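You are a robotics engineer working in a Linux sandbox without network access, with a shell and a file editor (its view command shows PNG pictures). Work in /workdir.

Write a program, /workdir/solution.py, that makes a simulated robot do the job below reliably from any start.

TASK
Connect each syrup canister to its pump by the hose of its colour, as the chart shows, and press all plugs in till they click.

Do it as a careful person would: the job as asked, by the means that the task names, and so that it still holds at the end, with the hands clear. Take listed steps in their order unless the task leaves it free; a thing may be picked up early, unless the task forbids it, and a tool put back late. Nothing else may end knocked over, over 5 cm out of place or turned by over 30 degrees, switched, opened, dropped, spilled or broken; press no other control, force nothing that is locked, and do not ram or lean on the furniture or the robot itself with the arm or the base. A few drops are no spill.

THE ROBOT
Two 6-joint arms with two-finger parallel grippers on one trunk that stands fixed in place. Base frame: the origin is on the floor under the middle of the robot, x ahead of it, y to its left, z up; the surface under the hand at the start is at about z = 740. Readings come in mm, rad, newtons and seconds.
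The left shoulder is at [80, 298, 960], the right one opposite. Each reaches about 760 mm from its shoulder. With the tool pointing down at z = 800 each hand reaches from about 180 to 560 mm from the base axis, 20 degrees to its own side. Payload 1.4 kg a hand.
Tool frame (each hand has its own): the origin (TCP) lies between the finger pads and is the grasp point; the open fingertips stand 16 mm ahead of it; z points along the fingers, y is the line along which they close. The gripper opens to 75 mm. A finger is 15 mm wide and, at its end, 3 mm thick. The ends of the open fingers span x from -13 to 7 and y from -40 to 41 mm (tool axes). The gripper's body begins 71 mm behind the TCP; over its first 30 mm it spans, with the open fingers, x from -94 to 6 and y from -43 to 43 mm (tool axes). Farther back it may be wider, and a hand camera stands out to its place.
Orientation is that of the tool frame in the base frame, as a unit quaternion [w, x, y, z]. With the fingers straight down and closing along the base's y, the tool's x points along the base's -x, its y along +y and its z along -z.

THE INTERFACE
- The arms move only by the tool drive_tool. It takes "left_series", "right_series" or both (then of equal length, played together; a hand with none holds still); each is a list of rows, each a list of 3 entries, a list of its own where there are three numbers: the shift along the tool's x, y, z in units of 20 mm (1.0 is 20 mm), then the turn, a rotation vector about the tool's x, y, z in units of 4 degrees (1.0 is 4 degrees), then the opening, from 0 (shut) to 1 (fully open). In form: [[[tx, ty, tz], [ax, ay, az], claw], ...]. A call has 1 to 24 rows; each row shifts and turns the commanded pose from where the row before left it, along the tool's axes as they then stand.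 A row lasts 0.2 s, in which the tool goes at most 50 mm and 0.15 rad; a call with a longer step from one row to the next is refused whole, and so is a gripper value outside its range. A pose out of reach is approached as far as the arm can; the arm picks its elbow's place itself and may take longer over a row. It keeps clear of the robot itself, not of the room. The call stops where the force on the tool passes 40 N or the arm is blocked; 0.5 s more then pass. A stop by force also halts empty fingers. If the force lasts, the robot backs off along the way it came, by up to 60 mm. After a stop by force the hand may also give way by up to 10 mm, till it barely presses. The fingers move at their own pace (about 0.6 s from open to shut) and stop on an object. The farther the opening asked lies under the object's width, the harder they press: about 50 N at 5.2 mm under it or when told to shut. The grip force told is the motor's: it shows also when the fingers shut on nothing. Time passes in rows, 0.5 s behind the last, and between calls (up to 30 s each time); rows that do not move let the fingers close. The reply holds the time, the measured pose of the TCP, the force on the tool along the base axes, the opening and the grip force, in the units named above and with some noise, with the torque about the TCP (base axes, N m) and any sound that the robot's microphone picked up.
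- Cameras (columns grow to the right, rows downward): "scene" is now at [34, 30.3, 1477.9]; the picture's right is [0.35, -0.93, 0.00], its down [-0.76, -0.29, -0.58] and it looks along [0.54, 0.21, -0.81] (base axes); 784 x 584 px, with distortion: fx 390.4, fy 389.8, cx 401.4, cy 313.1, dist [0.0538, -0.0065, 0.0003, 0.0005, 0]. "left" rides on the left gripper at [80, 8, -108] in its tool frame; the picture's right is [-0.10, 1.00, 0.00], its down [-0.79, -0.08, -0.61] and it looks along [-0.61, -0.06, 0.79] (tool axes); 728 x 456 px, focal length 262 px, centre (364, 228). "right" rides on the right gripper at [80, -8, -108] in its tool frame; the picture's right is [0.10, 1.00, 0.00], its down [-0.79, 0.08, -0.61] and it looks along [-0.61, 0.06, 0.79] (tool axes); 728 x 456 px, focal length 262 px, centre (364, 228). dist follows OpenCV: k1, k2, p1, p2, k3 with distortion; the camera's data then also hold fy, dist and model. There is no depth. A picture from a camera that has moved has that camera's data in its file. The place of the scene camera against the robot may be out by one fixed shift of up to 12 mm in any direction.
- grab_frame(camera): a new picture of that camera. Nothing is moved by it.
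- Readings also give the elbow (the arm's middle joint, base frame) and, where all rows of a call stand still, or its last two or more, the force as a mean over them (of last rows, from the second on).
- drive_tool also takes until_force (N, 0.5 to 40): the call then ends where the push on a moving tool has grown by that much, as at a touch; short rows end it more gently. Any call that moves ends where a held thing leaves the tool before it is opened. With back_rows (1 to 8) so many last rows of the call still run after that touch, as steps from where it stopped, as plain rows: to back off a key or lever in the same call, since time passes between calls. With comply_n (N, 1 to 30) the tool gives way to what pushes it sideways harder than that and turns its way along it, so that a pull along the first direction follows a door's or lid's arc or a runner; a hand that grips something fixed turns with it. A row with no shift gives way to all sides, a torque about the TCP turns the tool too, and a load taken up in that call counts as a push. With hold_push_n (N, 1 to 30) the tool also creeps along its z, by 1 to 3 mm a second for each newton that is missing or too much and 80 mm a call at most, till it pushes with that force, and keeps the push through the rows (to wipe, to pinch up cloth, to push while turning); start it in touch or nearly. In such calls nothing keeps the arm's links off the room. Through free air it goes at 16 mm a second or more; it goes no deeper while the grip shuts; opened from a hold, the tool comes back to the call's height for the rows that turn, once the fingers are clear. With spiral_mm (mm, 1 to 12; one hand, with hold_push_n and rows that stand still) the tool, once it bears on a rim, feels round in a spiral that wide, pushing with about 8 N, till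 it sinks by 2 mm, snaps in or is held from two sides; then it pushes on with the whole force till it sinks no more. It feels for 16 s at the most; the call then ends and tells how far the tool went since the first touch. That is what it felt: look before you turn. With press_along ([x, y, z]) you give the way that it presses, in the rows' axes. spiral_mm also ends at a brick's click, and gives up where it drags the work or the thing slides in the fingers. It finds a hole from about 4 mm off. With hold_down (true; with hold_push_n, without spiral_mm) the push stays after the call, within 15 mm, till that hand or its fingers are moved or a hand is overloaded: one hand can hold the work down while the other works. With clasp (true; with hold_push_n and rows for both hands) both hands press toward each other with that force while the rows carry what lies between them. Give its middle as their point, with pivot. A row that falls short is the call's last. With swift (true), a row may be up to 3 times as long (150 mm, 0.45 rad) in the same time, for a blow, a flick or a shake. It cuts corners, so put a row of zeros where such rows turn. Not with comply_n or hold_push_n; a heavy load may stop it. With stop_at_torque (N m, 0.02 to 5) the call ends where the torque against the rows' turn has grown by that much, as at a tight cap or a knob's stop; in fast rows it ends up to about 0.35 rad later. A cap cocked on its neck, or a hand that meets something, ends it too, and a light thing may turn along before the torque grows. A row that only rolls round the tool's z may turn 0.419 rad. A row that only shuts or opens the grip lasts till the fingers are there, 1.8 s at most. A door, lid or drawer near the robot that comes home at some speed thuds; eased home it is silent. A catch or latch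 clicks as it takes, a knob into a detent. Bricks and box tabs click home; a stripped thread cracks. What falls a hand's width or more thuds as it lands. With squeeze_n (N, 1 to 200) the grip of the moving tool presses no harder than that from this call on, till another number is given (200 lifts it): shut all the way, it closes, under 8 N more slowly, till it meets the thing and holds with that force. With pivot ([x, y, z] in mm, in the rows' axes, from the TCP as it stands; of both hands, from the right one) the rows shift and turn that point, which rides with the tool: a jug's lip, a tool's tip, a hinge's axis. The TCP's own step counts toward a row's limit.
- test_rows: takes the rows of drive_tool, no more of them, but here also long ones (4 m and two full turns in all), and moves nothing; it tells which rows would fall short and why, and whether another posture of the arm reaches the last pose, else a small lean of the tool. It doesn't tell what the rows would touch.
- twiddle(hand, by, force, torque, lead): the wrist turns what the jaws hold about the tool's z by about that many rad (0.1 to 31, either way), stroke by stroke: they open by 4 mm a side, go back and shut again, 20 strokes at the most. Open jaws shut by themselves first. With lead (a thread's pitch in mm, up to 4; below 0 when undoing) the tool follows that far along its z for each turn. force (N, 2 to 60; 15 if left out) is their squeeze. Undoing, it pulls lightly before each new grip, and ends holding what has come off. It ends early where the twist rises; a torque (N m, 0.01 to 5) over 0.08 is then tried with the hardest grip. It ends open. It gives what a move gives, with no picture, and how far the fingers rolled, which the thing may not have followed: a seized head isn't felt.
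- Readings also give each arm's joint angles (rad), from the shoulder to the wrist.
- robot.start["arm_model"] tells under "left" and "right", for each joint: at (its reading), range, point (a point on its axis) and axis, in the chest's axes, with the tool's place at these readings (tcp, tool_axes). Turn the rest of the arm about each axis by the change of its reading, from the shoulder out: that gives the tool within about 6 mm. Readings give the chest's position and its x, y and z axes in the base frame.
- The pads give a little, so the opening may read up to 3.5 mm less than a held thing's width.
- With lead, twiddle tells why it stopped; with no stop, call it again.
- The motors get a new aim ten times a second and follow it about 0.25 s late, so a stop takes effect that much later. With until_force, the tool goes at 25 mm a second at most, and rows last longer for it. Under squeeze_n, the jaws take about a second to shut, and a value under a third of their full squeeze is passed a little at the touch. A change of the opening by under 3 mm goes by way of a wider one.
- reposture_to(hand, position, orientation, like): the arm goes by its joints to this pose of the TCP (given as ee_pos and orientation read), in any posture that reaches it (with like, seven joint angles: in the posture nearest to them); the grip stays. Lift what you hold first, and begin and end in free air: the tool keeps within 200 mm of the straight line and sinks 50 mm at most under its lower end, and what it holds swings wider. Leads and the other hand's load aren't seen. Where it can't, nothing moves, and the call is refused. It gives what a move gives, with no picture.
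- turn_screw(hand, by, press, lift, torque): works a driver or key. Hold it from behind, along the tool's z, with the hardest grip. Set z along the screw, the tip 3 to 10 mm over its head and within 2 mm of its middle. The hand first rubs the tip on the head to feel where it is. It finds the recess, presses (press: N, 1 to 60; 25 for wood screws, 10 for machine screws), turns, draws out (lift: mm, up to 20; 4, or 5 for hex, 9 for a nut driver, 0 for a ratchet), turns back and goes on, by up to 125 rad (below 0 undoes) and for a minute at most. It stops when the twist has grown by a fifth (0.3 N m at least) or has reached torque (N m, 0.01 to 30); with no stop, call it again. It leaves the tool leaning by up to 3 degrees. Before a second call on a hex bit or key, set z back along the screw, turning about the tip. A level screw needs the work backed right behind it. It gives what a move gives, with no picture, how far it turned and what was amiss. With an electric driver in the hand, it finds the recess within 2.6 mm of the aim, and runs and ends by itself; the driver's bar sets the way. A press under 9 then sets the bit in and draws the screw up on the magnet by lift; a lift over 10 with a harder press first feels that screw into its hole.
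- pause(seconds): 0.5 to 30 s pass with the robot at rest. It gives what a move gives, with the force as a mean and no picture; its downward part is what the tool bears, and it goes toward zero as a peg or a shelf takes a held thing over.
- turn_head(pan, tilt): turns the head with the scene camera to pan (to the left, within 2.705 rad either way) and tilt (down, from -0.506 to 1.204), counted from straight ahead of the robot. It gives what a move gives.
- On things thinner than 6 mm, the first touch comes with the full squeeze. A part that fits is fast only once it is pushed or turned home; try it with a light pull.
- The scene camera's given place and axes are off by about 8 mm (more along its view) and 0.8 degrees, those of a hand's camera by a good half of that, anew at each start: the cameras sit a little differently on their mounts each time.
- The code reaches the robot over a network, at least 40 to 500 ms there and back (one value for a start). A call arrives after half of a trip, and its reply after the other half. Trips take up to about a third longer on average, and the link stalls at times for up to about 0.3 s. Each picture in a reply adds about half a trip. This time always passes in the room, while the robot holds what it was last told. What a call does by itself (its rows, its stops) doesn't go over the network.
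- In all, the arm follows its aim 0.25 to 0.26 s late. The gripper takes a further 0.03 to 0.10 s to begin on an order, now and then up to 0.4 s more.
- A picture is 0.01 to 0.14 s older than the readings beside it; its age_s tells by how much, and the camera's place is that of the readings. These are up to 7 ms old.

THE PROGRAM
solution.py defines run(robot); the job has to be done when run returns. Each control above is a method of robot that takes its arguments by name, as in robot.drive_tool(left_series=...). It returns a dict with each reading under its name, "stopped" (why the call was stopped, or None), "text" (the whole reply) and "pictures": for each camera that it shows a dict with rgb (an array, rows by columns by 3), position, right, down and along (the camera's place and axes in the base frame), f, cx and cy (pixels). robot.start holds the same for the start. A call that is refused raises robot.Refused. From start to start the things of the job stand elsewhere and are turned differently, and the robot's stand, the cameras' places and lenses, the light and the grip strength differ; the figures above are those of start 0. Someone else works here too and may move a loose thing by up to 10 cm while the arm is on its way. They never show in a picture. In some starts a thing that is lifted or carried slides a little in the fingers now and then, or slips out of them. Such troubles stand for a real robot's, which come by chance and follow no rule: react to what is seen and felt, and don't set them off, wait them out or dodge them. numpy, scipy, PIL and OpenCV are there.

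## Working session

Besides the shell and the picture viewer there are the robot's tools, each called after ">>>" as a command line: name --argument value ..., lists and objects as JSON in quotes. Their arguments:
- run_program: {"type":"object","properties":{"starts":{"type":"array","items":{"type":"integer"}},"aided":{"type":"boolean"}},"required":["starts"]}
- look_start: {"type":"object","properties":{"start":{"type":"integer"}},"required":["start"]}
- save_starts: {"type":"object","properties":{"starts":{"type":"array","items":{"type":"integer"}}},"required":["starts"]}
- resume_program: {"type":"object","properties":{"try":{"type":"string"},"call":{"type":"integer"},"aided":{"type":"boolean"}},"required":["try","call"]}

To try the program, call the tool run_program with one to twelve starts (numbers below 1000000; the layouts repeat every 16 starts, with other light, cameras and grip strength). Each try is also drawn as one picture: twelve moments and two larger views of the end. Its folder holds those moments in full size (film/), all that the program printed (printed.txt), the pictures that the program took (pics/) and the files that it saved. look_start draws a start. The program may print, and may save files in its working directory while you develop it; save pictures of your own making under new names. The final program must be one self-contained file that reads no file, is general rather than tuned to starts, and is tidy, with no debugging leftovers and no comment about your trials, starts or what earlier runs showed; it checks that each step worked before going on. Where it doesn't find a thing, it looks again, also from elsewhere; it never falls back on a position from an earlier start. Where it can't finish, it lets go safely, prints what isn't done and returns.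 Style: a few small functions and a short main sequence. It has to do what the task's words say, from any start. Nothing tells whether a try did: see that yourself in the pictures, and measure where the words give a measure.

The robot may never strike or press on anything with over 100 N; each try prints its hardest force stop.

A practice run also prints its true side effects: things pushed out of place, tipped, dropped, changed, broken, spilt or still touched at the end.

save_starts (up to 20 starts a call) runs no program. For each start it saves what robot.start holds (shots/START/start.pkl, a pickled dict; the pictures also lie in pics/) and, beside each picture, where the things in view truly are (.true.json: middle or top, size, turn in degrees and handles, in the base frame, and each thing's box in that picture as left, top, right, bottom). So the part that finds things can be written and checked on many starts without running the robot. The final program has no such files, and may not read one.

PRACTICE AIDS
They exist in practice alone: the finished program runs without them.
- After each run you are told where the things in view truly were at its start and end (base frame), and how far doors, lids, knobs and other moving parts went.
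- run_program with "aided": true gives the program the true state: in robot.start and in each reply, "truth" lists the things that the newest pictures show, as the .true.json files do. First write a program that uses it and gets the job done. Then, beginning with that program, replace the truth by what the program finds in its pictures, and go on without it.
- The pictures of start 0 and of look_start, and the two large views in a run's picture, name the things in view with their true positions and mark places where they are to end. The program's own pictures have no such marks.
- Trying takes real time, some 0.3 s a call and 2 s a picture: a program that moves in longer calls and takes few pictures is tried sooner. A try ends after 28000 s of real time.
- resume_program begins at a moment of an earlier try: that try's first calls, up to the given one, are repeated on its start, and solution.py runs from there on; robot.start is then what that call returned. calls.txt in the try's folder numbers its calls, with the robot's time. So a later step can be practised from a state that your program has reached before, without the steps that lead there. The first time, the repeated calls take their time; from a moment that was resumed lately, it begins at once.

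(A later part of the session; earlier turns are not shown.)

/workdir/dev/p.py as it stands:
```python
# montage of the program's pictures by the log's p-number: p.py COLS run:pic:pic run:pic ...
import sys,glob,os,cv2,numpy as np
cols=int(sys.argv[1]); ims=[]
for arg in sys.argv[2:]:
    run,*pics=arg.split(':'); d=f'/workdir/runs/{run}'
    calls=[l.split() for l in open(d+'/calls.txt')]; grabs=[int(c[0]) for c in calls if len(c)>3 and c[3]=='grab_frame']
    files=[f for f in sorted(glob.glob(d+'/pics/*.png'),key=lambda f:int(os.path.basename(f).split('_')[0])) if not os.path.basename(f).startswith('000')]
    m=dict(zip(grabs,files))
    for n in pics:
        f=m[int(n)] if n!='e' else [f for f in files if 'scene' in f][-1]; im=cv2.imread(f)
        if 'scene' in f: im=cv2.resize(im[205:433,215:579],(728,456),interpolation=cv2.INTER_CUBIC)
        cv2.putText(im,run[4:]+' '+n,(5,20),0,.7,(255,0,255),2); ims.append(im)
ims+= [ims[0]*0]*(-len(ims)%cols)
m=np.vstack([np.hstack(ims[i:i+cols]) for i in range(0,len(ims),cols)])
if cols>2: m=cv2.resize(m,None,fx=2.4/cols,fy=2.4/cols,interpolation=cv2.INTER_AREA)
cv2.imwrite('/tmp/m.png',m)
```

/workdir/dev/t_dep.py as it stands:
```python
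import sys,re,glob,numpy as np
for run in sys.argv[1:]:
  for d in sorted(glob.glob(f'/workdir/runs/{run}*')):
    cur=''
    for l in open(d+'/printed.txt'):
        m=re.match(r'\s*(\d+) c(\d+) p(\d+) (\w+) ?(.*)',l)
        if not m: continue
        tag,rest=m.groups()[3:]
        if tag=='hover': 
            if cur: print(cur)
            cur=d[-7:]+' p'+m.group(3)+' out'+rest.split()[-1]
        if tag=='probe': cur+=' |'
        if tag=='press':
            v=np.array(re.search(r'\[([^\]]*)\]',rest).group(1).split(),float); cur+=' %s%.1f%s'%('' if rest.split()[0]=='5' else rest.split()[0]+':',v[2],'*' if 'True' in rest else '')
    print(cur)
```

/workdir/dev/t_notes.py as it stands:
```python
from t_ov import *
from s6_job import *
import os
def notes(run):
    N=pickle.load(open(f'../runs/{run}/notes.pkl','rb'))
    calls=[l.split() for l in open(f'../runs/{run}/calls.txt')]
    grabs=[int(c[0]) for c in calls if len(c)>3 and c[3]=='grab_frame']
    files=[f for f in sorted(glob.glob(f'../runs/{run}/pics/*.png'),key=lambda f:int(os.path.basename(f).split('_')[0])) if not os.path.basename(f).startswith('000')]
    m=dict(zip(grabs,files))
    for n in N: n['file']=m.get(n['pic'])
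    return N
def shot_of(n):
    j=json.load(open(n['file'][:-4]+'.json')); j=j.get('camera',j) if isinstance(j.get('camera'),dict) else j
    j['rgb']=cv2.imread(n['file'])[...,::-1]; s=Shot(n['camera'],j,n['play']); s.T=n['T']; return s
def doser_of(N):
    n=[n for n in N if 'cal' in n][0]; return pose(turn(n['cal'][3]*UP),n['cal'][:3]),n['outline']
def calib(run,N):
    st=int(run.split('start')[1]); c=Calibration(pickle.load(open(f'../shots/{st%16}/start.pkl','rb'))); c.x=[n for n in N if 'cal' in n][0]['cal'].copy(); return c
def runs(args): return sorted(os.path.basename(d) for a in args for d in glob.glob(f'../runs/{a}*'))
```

>>> run_program --starts '[6,13,15,0,1,2]' --aided true

```text
start 6: the program ran to its end; ended at 945 s after 443 calls; force stops 0; side effects: none; picture: runs/019_start6/film.png
truly, at the start (base frame, mm): yellow hose middle [494.0, 185.0, 745.0]; yellow hose plug middle [352.0, 146.0, 747.0], turned -88.0 degrees; yellow hose plug middle [636.0, 146.0, 746.0], turned -90.0 degrees; orange hose middle [442.0, -485.0, 743.0]; orange hose plug middle [295.0, -468.0, 746.0], turned -81.0 degrees; orange hose plug middle [577.0, -424.0, 746.0], turned -81.0 degrees; green hose middle [443.0, -267.0, 755.0]; green hose plug middle [283.0, -275.0, 747.0], turned -76.0 degrees; red hose middle [387.0, 332.0, 743.0]; red hose plug middle [241.0, 311.0, 746.0], turned -97.0 degrees; red hose plug middle [524.0, 276.0, 746.0], turned -97.0 degrees; blue hose middle [360.0, 157.0, 743.0]; blue hose plug middle [233.0, 81.0, 746.0], turned -75.0 degrees; blue hose plug middle [508.0, 157.0, 746.0], turned -74.0 degrees; purple hose middle [496.0, -417.0, 746.0]; purple hose plug middle [377.0, -326.0, 746.0], turned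 -112.0 degrees
truly, at the end (base frame, mm): yellow hose middle [483.0, 18.0, 881.0]; yellow hose plug middle [405.0, -52.0, 808.0], turned -67.0 degrees; yellow hose plug middle [495.0, 60.0, 873.0], turned -160.0 degrees; orange hose middle [480.0, 29.0, 885.0]; orange hose plug middle [405.0, 60.0, 808.0], turned -67.0 degrees; orange hose plug middle [495.0, 4.0, 873.0], turned 81.0 degrees; green hose middle [446.0, -69.0, 861.0]; green hose plug middle [405.0, -164.0, 808.0], turned -82.0 degrees; green hose plug middle [495.0, -52.0, 873.0], turned 60.0 degrees; red hose middle [472.0, -38.0, 898.0]; red hose plug middle [405.0, 4.0, 808.0], turned -67.0 degrees; red hose plug middle [495.0, -108.0, 873.0], turned -170.0 degrees; blue hose middle [488.0, -172.0, 882.0]; blue hose plug middle [405.0, -220.0, 808.0], turned -83.0 degrees; blue hose plug middle [495.0, -164.0, 873.0], turned -141.0 degrees; purple hose middle [484.0, -178.0, 880.0]
all six hoses are connected, and all plugs have clicked

start 13: the program ran to its end; ended at 735 s after 405 calls; force stops 0; side effects: none; picture: runs/019_start13/film.png
truly, at the start (base frame, mm): yellow hose middle [514.0, 294.0, 745.0]; yellow hose plug middle [369.0, 266.0, 747.0], turned -96.0 degrees; yellow hose plug middle [654.0, 246.0, 746.0], turned -93.0 degrees; orange hose middle [407.0, -389.0, 743.0]; orange hose plug middle [267.0, -329.0, 746.0], turned -94.0 degrees; orange hose plug middle [559.0, -396.0, 746.0], turned -115.0 degrees; green hose middle [442.0, -203.0, 743.0]; green hose plug middle [297.0, -174.0, 746.0], turned -86.0 degrees; green hose plug middle [581.0, -153.0, 746.0], turned -86.0 degrees; red hose middle [367.0, 395.0, 743.0]; red hose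 plug middle [240.0, 319.0, 746.0], turned -75.0 degrees; red hose plug middle [515.0, 394.0, 746.0], turned -75.0 degrees; blue hose middle [417.0, 295.0, 743.0]; blue hose plug middle [277.0, 247.0, 746.0], turned -87.0 degrees; purple hose middle [507.0, -307.0, 743.0]; purple hose plug middle [367.0, -259.0, 746.0], turned -94.0 degrees
truly, at the end (base frame, mm): yellow hose middle [485.0, 116.0, 884.0]; yellow hose plug middle [405.0, 48.0, 808.0], turned -64.0 degrees; yellow hose plug middle [495.0, 160.0, 874.0], turned -109.0 degrees; orange hose middle [484.0, 128.0, 887.0]; orange hose plug middle [405.0, 160.0, 808.0], turned -67.0 degrees; orange hose plug middle [495.0, 104.0, 874.0], turned 77.0 degrees; green hose middle [486.0, -16.0, 880.0]; green hose plug middle [405.0, -64.0, 808.0], turned -82.0 degrees; green hose plug middle [495.0, 48.0, 873.0], turned 38.0 degrees; red hose middle [471.0, 60.0, 898.0]; red hose plug middle [405.0, 104.0, 808.0], turned -67.0 degrees; red hose plug middle [495.0, -8.0, 873.0], turned -172.0 degrees; blue hose middle [469.0, -62.0, 879.0]; blue hose plug middle [405.0, -120.0, 808.0], turned -68.0 degrees; blue hose plug middle [495.0, -64.0, 873.0], turned -158.0 degrees; purple hose middle [489.0, -62.0, 884.0]
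all six hoses are connected, and all plugs have clicked

start 15: the program ran to its end; ended at 940 s after 458 calls; force stops 0; side effects: none; picture: runs/019_start15/film.png
truly, at the start (base frame, mm): yellow hose middle [439.0, 622.0, 743.0]; yellow hose plug middle [299.0, 578.0, 746.0], turned -88.0 degrees; orange hose middle [476.0, -163.0, 743.0]; orange hose plug middle [339.0, -108.0, 746.0], turned -97.0 degrees; orange hose plug middle [622.0, -141.0, 746.0], turned -97.0 degrees; green hose middle [570.0, 31.0, 743.0]; green hose plug middle [429.0, 74.0, 746.0], turned -91.0 degrees; green hose plug middle [714.0, 67.0, 746.0], turned -91.0 degrees; red hose middle [442.0, 710.0, 743.0]; red hose plug middle [313.0, 639.0, 746.0], turned -76.0 degrees; red hose plug middle [590.0, 706.0, 746.0], turned -76.0 degrees; blue hose middle [402.0, 483.0, 743.0]; blue hose plug middle [272.0, 414.0, 746.0], turned -77.0 degrees; blue hose plug middle [550.0, 476.0, 746.0], turned -77.0 degrees; purple hose middle [465.0, -70.0, 743.0]; purple hose plug middle [318.0, -51.0, 746.0], turned -82.0 degrees
truly, at the end (base frame, mm): yellow hose middle [534.0, 364.0, 886.0]; yellow hose plug middle [455.0, 298.0, 808.0], turned -67.0 degrees; yellow hose plug middle [545.0, 410.0, 873.0], turned -161.0 degrees; orange hose middle [534.0, 362.0, 887.0]; orange hose plug middle [455.0, 410.0, 808.0], turned -56.0 degrees; orange hose plug middle [545.0, 354.0, 873.0], turned 9.0 degrees; green hose middle [524.0, 226.0, 897.0]; green hose plug middle [455.0, 186.0, 808.0], turned -66.0 degrees; green hose plug middle [545.0, 298.0, 873.0], turned 40.0 degrees; red hose middle [542.0, 317.0, 879.0]; red hose plug middle [455.0, 354.0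, 808.0], turned -76.0 degrees; red hose plug middle [545.0, 242.0, 873.0], turned -158.0 degrees; blue hose middle [535.0, 178.0, 884.0]; blue hose plug middle [455.0, 130.0, 808.0], turned -59.0 degrees; blue hose plug middle [545.0, 186.0, 873.0], turned -142.0 degrees; purple hose middle [542.0, 193.0, 882.0]
all six hoses are connected, and all plugs have clicked

start 0: the program ran to its end; ended at 1220 s after 663 calls; force stops 0; side effects: none; picture: runs/019_start0/film.png
truly, at the start (base frame, mm): yellow hose middle [405.0, 582.0, 743.0]; yellow hose plug middle [261.0, 550.0, 746.0], turned -93.0 degrees; yellow hose plug middle [546.0, 537.0, 746.0], turned -93.0 degrees; orange hose middle [529.0, -92.0, 745.0]; orange hose plug middle [384.0, -68.0, 747.0], turned -83.0 degrees; orange hose plug middle [666.0, -37.0, 746.0], turned -83.0 degrees; green hose middle [416.0, -13.0, 743.0]; green hose plug middle [269.0, 8.0, 746.0], turned -83.0 degrees; green hose plug middle [552.0, 44.0, 746.0], turned -83.0 degrees; red hose middle [393.0, 648.0, 743.0]; red hose plug middle [254.0, 599.0, 746.0], turned -86.0 degrees; red hose plug middle [538.0, 619.0, 746.0], turned -86.0 degrees; blue hose middle [400.0, 432.0, 743.0]; blue hose plug middle [273.0, 356.0, 746.0], turned -74.0 degrees; purple hose middle [441.0, -100.0, 743.0]; purple hose plug middle [294.0, -82.0, 746.0], turned -82.0 degrees
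truly, at the end (base frame, mm): yellow hose middle [484.0, 312.0, 886.0]; yellow hose plug middle [405.0, 248.0, 808.0], turned -53.0 degrees; yellow hose plug middle [495.0, 360.0, 873.0], turned -160.0 degrees; orange hose middle [431.0, 311.0, 876.0]; orange hose plug middle [495.0, 304.0, 873.0], turned 107.0 degrees; orange hose plug middle [405.0, 360.0, 808.0], turned -85.0 degrees; green hose middle [490.0, 187.0, 877.0]; green hose plug middle [405.0, 136.0, 808.0], turned -51.0 degrees; green hose plug middle [495.0, 248.0, 873.0], turned 36.0 degrees; red hose middle [478.0, 244.0, 890.0]; red hose plug middle [405.0, 304.0, 808.0], turned -98.0 degrees; red hose plug middle [495.0, 192.0, 873.0], turned 103.0 degrees; blue hose middle [476.0, 139.0, 880.0]; blue hose plug middle [405.0, 80.0, 808.0], turned -57.0 degrees; blue hose plug middle [495.0, 136.0, 873.0], turned -113.0 degrees; purple hose middle [486.0, 139.0, 886.0]
all six hoses are connected, and all plugs have clicked

start 1: the program ran to its end; ended at 912 s after 410 calls; force stops 0; side effects: none; picture: runs/019_start1/film.png
truly, at the start (base frame, mm): yellow hose middle [467.0, 487.0, 743.0]; yellow hose plug middle [344.0, 405.0, 746.0], turned -72.0 degrees; orange hose middle [370.0, -164.0, 745.0]; orange hose plug middle [227.0, -126.0, 746.0], turned -89.0 degrees; orange hose plug middle [512.0, -123.0, 747.0], turned -90.0 degrees; green hose middle [395.0, -17.0, 743.0]; green hose plug middle [254.0, 28.0, 746.0], turned -92.0 degrees; green hose plug middle [539.0, 16.0, 746.0], turned -92.0 degrees; red hose middle [414.0, 632.0, 743.0]; red hose plug middle [275.0, 581.0, 746.0], turned -85.0 degrees; red hose plug middle [559.0, 605.0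, 746.0], turned -85.0 degrees; blue hose middle [373.0, 469.0, 745.0]; blue hose plug middle [235.0, 418.0, 746.0], turned -85.0 degrees; purple hose middle [457.0, -161.0, 743.0]; purple hose plug middle [316.0, -115.0, 746.0], turned -93.0 degrees; purple hose plug middle [601.0, -128.0, 746.0], turned -92.0 degrees
truly, at the end (base frame, mm): yellow hose middle [424.0, 326.0, 882.0]; yellow hose plug middle [405.0, 248.0, 808.0], turned -53.0 degrees; yellow hose plug middle [495.0, 360.0, 873.0], turned 91.0 degrees; orange hose middle [469.0, 301.0, 876.0]; orange hose plug middle [405.0, 360.0, 808.0], turned -82.0 degrees; orange hose plug middle [496.0, 304.0, 873.0], turned 39.0 degrees; green hose middle [445.0, 163.0, 897.0]; green hose plug middle [405.0, 136.0, 808.0], turned -68.0 degrees; green hose plug middle [495.0, 248.0, 873.0], turned -24.0 degrees; red hose middle [492.0, 269.0, 884.0]; red hose plug middle [405.0, 304.0, 808.0], turned -98.0 degrees; red hose plug middle [495.0, 192.0, 873.0], turned -143.0 degrees; blue hose middle [454.0, 144.0, 887.0]; blue hose plug middle [405.0, 80.0, 808.0], turned -67.0 degrees; blue hose plug middle [495.0, 136.0, 873.0], turned -149.0 degrees; purple hose middle [442.0, 113.0, 875.0]
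all six hoses are connected, and all plugs have clicked

start 2: the program ran to its end; ended at 2116 s after 1027 calls; force stops 0; side effects: none; picture: runs/019_start2/film.png
truly, at the start (base frame, mm): yellow hose middle [465.0, 329.0, 743.0]; yellow hose plug middle [318.0, 324.0, 746.0], turned -104.0 degrees; orange hose middle [407.0, -320.0, 743.0]; orange hose plug middle [259.0, -332.0, 746.0], turned -70.0 degrees; orange hose plug middle [527.0, -235.0, 746.0], turned -70.0 degrees; green hose middle [454.0, -183.0, 743.0]; green hose plug middle [325.0, -110.0, 746.0], turned -105.0 degrees; green hose plug middle [602.0, -180.0, 746.0], turned -104.0 degrees; red hose middle [380.0, 489.0, 744.0]; red hose plug middle [236.0, 441.0, 746.0], turned -88.0 degrees; red hose plug middle [530.0, 475.0, 748.0], turned -72.0 degrees; blue hose middle [443.0, 447.0, 745.0]; blue hose plug middle [312.0, 389.0, 747.0], turned -78.0 degrees; blue hose plug middle [579.0, 407.0, 746.0], turned -94.0 degrees; purple hose middle [530.0, -187.0, 749.0]; purple hose plug middle [381.0, -151.0, 752.0], turned -89.0 degrees
truly, at the end (base frame, mm): yellow hose middle [452.0, 220.0, 881.0]; yellow hose plug middle [405.0, 148.0, 808.0], turned -53.0 degrees; yellow hose plug middle [495.0, 260.0, 873.0], turned 142.0 degrees; orange hose middle [492.0, 240.0, 888.0]; orange hose plug middle [405.0, 260.0, 808.0], turned -51.0 degrees; orange hose plug middle [495.0, 204.0, 873.0], turned 21.0 degrees; green hose middle [466.0, 77.0, 893.0]; green hose plug middle [405.0, 36.0, 808.0], turned -69.0 degrees; green hose plug middle [495.0, 148.0, 873.0], turned 21.0 degrees; red hose middle [357.0, 496.0, 752.0]; red hose plug middle [239.0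, 455.0, 748.0], turned -112.0 degrees; red hose plug middle [393.0, 528.0, 767.0], turned 40.0 degrees; blue hose middle [492.0, 6.0, 886.0]; blue hose plug middle [405.0, -20.0, 808.0], turned -67.0 degrees; blue hose plug middle [495.0, 36.0, 873.0], turned -178.0 degrees; purple hose middle [445.0, 16.0, 874.0]
not connected: red
```

```bash
cd /workdir; mkdir -p dev/bak4; cp dev/s[0-9]_*.py dev/bak4/; python3 dev/ev.py 019 | grep -v "probes [1-4] F[0-9]* OK$" | cut -c1-230
```

```text
===== 019_start0
458s p234 orange 7 [301 104 753] yaw -130 dip 31 q 0.77 direct left a60 2.9 g 0.6 roll 21 dir 14 o12.3 h250 m2 out-1.25  -> the left hand does not hold a plug: its opening is 0.1 mm
 -> a orange plug has come out of its socket
552s p287 orange 7  -> no orange plug lies where one was expected
586s p299 orange 7 UNPLUG orange 0 Plan(STAGE left a55 cost 1.2 g 0.0 open 26 roll 0 s  -> !! drive_tool None ['heard: pop']
673s p342 red 9 [323 504 753 ] yaw 145 dip 48 q 0.85 direct left a60 2.5 g 0.0 roll 0 dir 14 o11.8  -> !! drive_tool None ['heard: thud']
h356 m2 out11.25  -> the plug does not click
 -> the red plug is laid down again
936s p496 orange 0 [400 381 803] yaw 5 dip 1 q 0.82 STAGE left a-75 6.5 g 0.9  roll 0  dir -158 o12.4 
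978s p517 orange 0 [267 -81 743 ] yaw -149 dip 3 q 0.85 direct left a55 0.2 g 0.2 roll 0 dir -1 o12.0 h533 m1 out1.75  -> the plug does not click
 -> the orange plug is laid down again
1042s p551 orange 0 [298 554 742] yaw 146 dip 2 q 0.86 direct left a55 0.2 g 0.2 roll 0 dir -16 o12.2 h565 m2 out0.0 probes 7 F22 OK
1132s p611 orange 7  -> the left hand cannot take the orange plug as it lies
 -> all six hoses are connected, and all plugs have clicked
===== 019_start1
387s p169 blue 10  -> no blue plug lies where one was expected
748s p339 yellow 2 [612 484 742] yaw 15 dip -1 q 0.79 STAGE left a-60 6.1 g 0.0  roll -0  dir -159 o11.7 
 -> all six hoses are connected, and all plugs have clicked
===== 019_start13
427s p218 orange 7  -> no orange plug lies where one was expected
 -> all six hoses are connected, and all plugs have clicked
===== 019_start15
399s p186 purple 11 [499 -18 751] yaw -86 dip 44 q 0.85 direct right a55 0.2 g 0.2 roll 9 dir 15 o12.3 h203 m3 out0.5 probes 7 F11 OK
547s p259 blue 10 [278 329 754 ] yaw 142 dip 58 q 0.88 direct left a55 2.1 g 0.2 roll 7 dir -15 o12.6 h273 m0 out-0.5 probes 12 F19 OK
800s p386 green 4 [420  74 742] yaw 176 dip -1 q 0.84 STAGE left a105 6.4 g 0.8  roll -13  dir -112 o12.2 
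 -> all six hoses are connected, and all plugs have clicked
===== 019_start2
705s p330 red 9 [267 446 756] yaw 135 dip 42 q 0.87 direct left a55 1.9 g 0.0 roll 0 dir -14 o11.9 h345 m1 out-6.75  -> the pin does not find the socket
 -> the red plug is laid down again
860s p404 red 9 [282 346 751 ] yaw -71 dip 22 q 0.79 direct left a55 2.0 g 0.0 roll 0 dir 1 o0.0  -> the left hand has missed the plug
886s p420 red 9 [272 360 750 ] yaw -100 dip 19 q 0.88 direct left a55 2.0 g 0.0 roll 0 dir 1 o0.0 UNPLUG red 1 Plan(STAGE right a60 cost 1.3 g 0.0 open 26 roll 0 s 0  -> !! drive_tool None ['heard: pop']
948s p451 red 1  -> no red plug lies where one was expected
1025s p483 red 9 UNPLUG red 1 Plan(STAGE right a60 cost 1.3 g 0.0 open 26 roll 0 s 0  -> !! drive_tool None ['heard: pop']
1116s p517 red 1 [ 269 -176 747] yaw 150 dip 1 q 0.86 direct right a55 0.5 g 0.4 roll 0 dir 1 o11.9 h532 m1 out0.0  -> the pin does not find the socket
 -> the red plug is laid down again
1273s p590 red 1 [ 206 -132 747] yaw 126 dip 1 q 0.86 direct right a55 0.7 g 0.3 roll -0 dir 16 o11.9 h603 m1 out7.25  -> the pin does not find the socket
 -> the red plug is laid down again
1433s p662 red 1 [404 -61 747] yaw 69 dip -2 q 0.83 direct left a60 3.3 g 2.6 roll -13 dir 16 o11.9 h680 m1 out0.0  -> the plug does not click
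 -> the red plug is laid down again
1505s p698 red 1  -> the left hand cannot take the red plug as it lies
1525s p705 red 1 [216 450 748] yaw 158 dip -3 q 0.83 direct left a60 1.3 g 0.3 roll 0 dir 1 o11.8 h717 m1 out-1.0  -> the plug does not click
 -> the red plug is laid down again
1595s p739 red 1 [234 454 748] yaw 160 dip -4 q 0.86 direct left a55 1.5 g 1.3 roll 0 dir 1 o12.4 h755 m1 out2.0  -> the plug does not click
 -> the red plug is laid down again
1657s p771 red 1 [197 263 747] yaw -158 dip 3 q 0.87 direct left a55 1.7 g 1.4 roll 0 dir 16 o12.0 h784 m1 out5.0 probes 13 F9 OK
1802s p856 red 9 [293 346 747] yaw -147 dip 1 q 0.89 direct left a55 2.4 g 0.4 roll -0 dir 1 o11.7 h867 m1 out6.0  -> the plug does not click
 -> the red plug is laid down again
1938s p934 red 9 [277 328 758] yaw -59 dip 54 q 0.84 direct left a55 2.5 g 0.3 roll 14 dir 16 o0.0  -> the left hand has missed the plug
1964s p947 red 9 [305 341 757 ] yaw -52 dip 44 q 0.80 direct left a55 2.6 g 0.5 roll 0 dir 16 o11.7 h958 m1 out5.75  -> the plug does not click
 SHORT [ 0.43 0.32 2.52 0.38 2.08 -1.07] [ 0.43 0.34 2.55 0.  -> the left arm fell 30 mm short
 UNPLUG red 1 Plan(STAGE left a55 cost 1.8 g 0.3 open 26 roll 0 s 0.  -> !! drive_tool None ['heard: pop']
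 -> not connected: red
===== 019_start6
379s p170 blue 10  -> no blue plug lies where one was expected
422s p181 blue 10 
459s p194 blue 10 UNPLUG blue 5 Plan(STAGE right a55 cost 1.2 g 0.0 open 26 roll 0 s  -> !! drive_tool None ['heard: pop']
 -> all six hoses are connected, and all plugs have clicked
```

```bash
cd /workdir/dev; python3 t_err.py 019_start2 | cut -c1-120; python3 t_dep.py 019_start2 | tail -11 | cut -c1-170; cd ..; python3 dev/p.py 3 019_start2:345:532:603:680:717:755:784:867:958
```

```text
start2 60 blu l err [-3.9 -0.5  2.2] tilt 5 probes 1 |  16 [ 3.37 3.1 11.66 ok
start2 88 blu r err [-5.2  1.9 -0.6] tilt 4 probes 1 |  16 [ 4.84 0.4 12.15 ok
start2 112 ora r err [ 0.8 -0.3  1.6] tilt 2 probes 1 |  13 [ 2.83 -1.76 11.52 ok
start2 139 ora l err [-1.6  1.8 -0. ] tilt 2 probes 1 |  13 [ 3.9 1.57 11.57 ok
start2 168 gre r err [-3.8 -0.2  0.6] tilt 1 probes 1 |  11 [ 1.24 -1.87 13.29 ok
start2 193 gre r err [ 0.8  2.1 -0.1] tilt 1 probes 1 |  13 [-0.12 -1.55 12.43 ok
start2 221 pur r err [-2.4  0.   1. ] tilt 1 probes 1 |  11 [ 1.39 -1.96 11.73 ok
start2 245 pur r err [  13.  -144.   113.3] tilt 0 probes 2 |  13 [ 0.45 -2.99 12.78 ok
start2 272 yel l err [ 0.3 -2.1  1.9] tilt 2 probes 1 |  11 [ 1.89 4.63 13.73 ok
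start2 295 yel l err [ 2.4 -2.1 -1.5] tilt 3 probes 1 |  13 [ 1.44 -2.62 12.41 ok
start2 321 red l err [-0.3 -0.9  1.6] tilt 1 probes 1 |  9 [ 3.56 3.54 11.96 ok
start2 345 red l err [-2.1  1.7  7.1] tilt 1 probes 16 |  5 [ 1.52 0.13 -0.31 FAIL
start2 471 red r err [2.6 0.3 2.5] tilt 3 probes 1 |  13 [ 0.96 -2. 11.59 ok
start2 532 red r err [-4.9 -0.5 12.3] tilt 15 probes 16 |  5 [ 1.7 2.03 -8.18 FAIL
start2 603 red r err [-4.8  0.   2.7] tilt 14 probes 16 |  5 [6.32 2.34 1.38 FAIL
start2 680 red l err [-12.4  -0.8  -3.1] tilt 36 probes 1 |  16 [ 4.06 -0.19 11.01 FAIL
start2 717 red l err [-18.1  -0.5   3.9] tilt 27 probes 3 |  9 [ 8.74 3.63 10.81 FAIL
start2 755 red l err [-17.8  -1.2   2. ] tilt 27 probes 1 |  9 [12.98 3.81 8.08 FAIL
start2 784 red l err [-2.1 -1.   2.2] tilt 14 probes 13 |  9 [ 3.42 1.71 12.04 ok
start2 867 red l err [-14.6   0.8  -1.2] tilt 24 probes 9 |  22 [ 8.85 -4.64 14.9  FAIL
start2 958 red l err [-7.8  0.8 -1. ] tilt 5 probes 8 |  22 [10.35 1.14 6.27 FAIL
_start2 p321 out2.75 | 7.0 9:12.0*
_start2 p345 out-6.75 | -6.1 | 0.8 | -0.2 | -0.4 | 0.0 | 0.4 | -6.1 | -6.3 | -6.1 | -0.2 | -0.3 | 0.0 | -0.2 | -6.2 | -0.2 | -0.3
_start2 p471 out-0.75 | 6.7 9:7.7 11:10.7 13:11.6*
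_start2 p532 out0.0 | -9.3 | -8.8 | -9.2 | -9.0 | -8.9 | -8.4 | -9.3 | -8.7 | -9.3 | -8.6 | -9.3 | -8.7 | -8.4 | -7.6 | -8.9 | -8.2
_start2 p603 out7.25 | 1.1 | 1.5 | 1.3 | 1.1 | 0.8 | 1.5 | 1.4 | 1.1 | 0.8 | 0.9 | 1.4 | 1.3 | 1.0 | 2.2 | 1.1 | 1.4
_start2 p680 out0.0 | 8.1 9:9.8 11:10.1 13:10.5 16:11.0
_start2 p717 out-1.0 | 0.7 | 1.3 | 2.3 9:5.7 9:10.8
_start2 p755 out2.0 | 3.0 9:4.5 9:8.1
_start2 p784 out5.0 | 0.6 | 0.6 | 0.6 | 0.8 | 0.5 | 0.5 | 0.8 | 0.7 | 0.8 | 0.4 | 0.6 | 0.6 | 4.3 9:7.4 9:7.6 11:7.9 13:8.4 16:8.7 19:9.1 9:9.5 11:10.0 13:10.3 16:10.7 19
_start2 p867 out6.0 | 0.9 | 1.3 | 1.0 | 1.4 | 1.3 | 1.2 | 1.2 | 1.2 | 11.2 9:10.7 11:10.8 13:10.7 16:11.0 19:10.9 9:13.7 11:14.1 13:14.7 16:14.8 19:15.1 22:14.8 9:14.8 11
_start2 p958 out5.75 | 0.9 | 0.7 | 0.9 | 1.1 | 1.2 | 1.5 | 0.8 | 6.0 9:8.1 11:8.9 13:8.8 16:8.7 19:9.1 9:4.8 11:5.2 13:5.2 16:5.5 19:6.1 22:6.3
```

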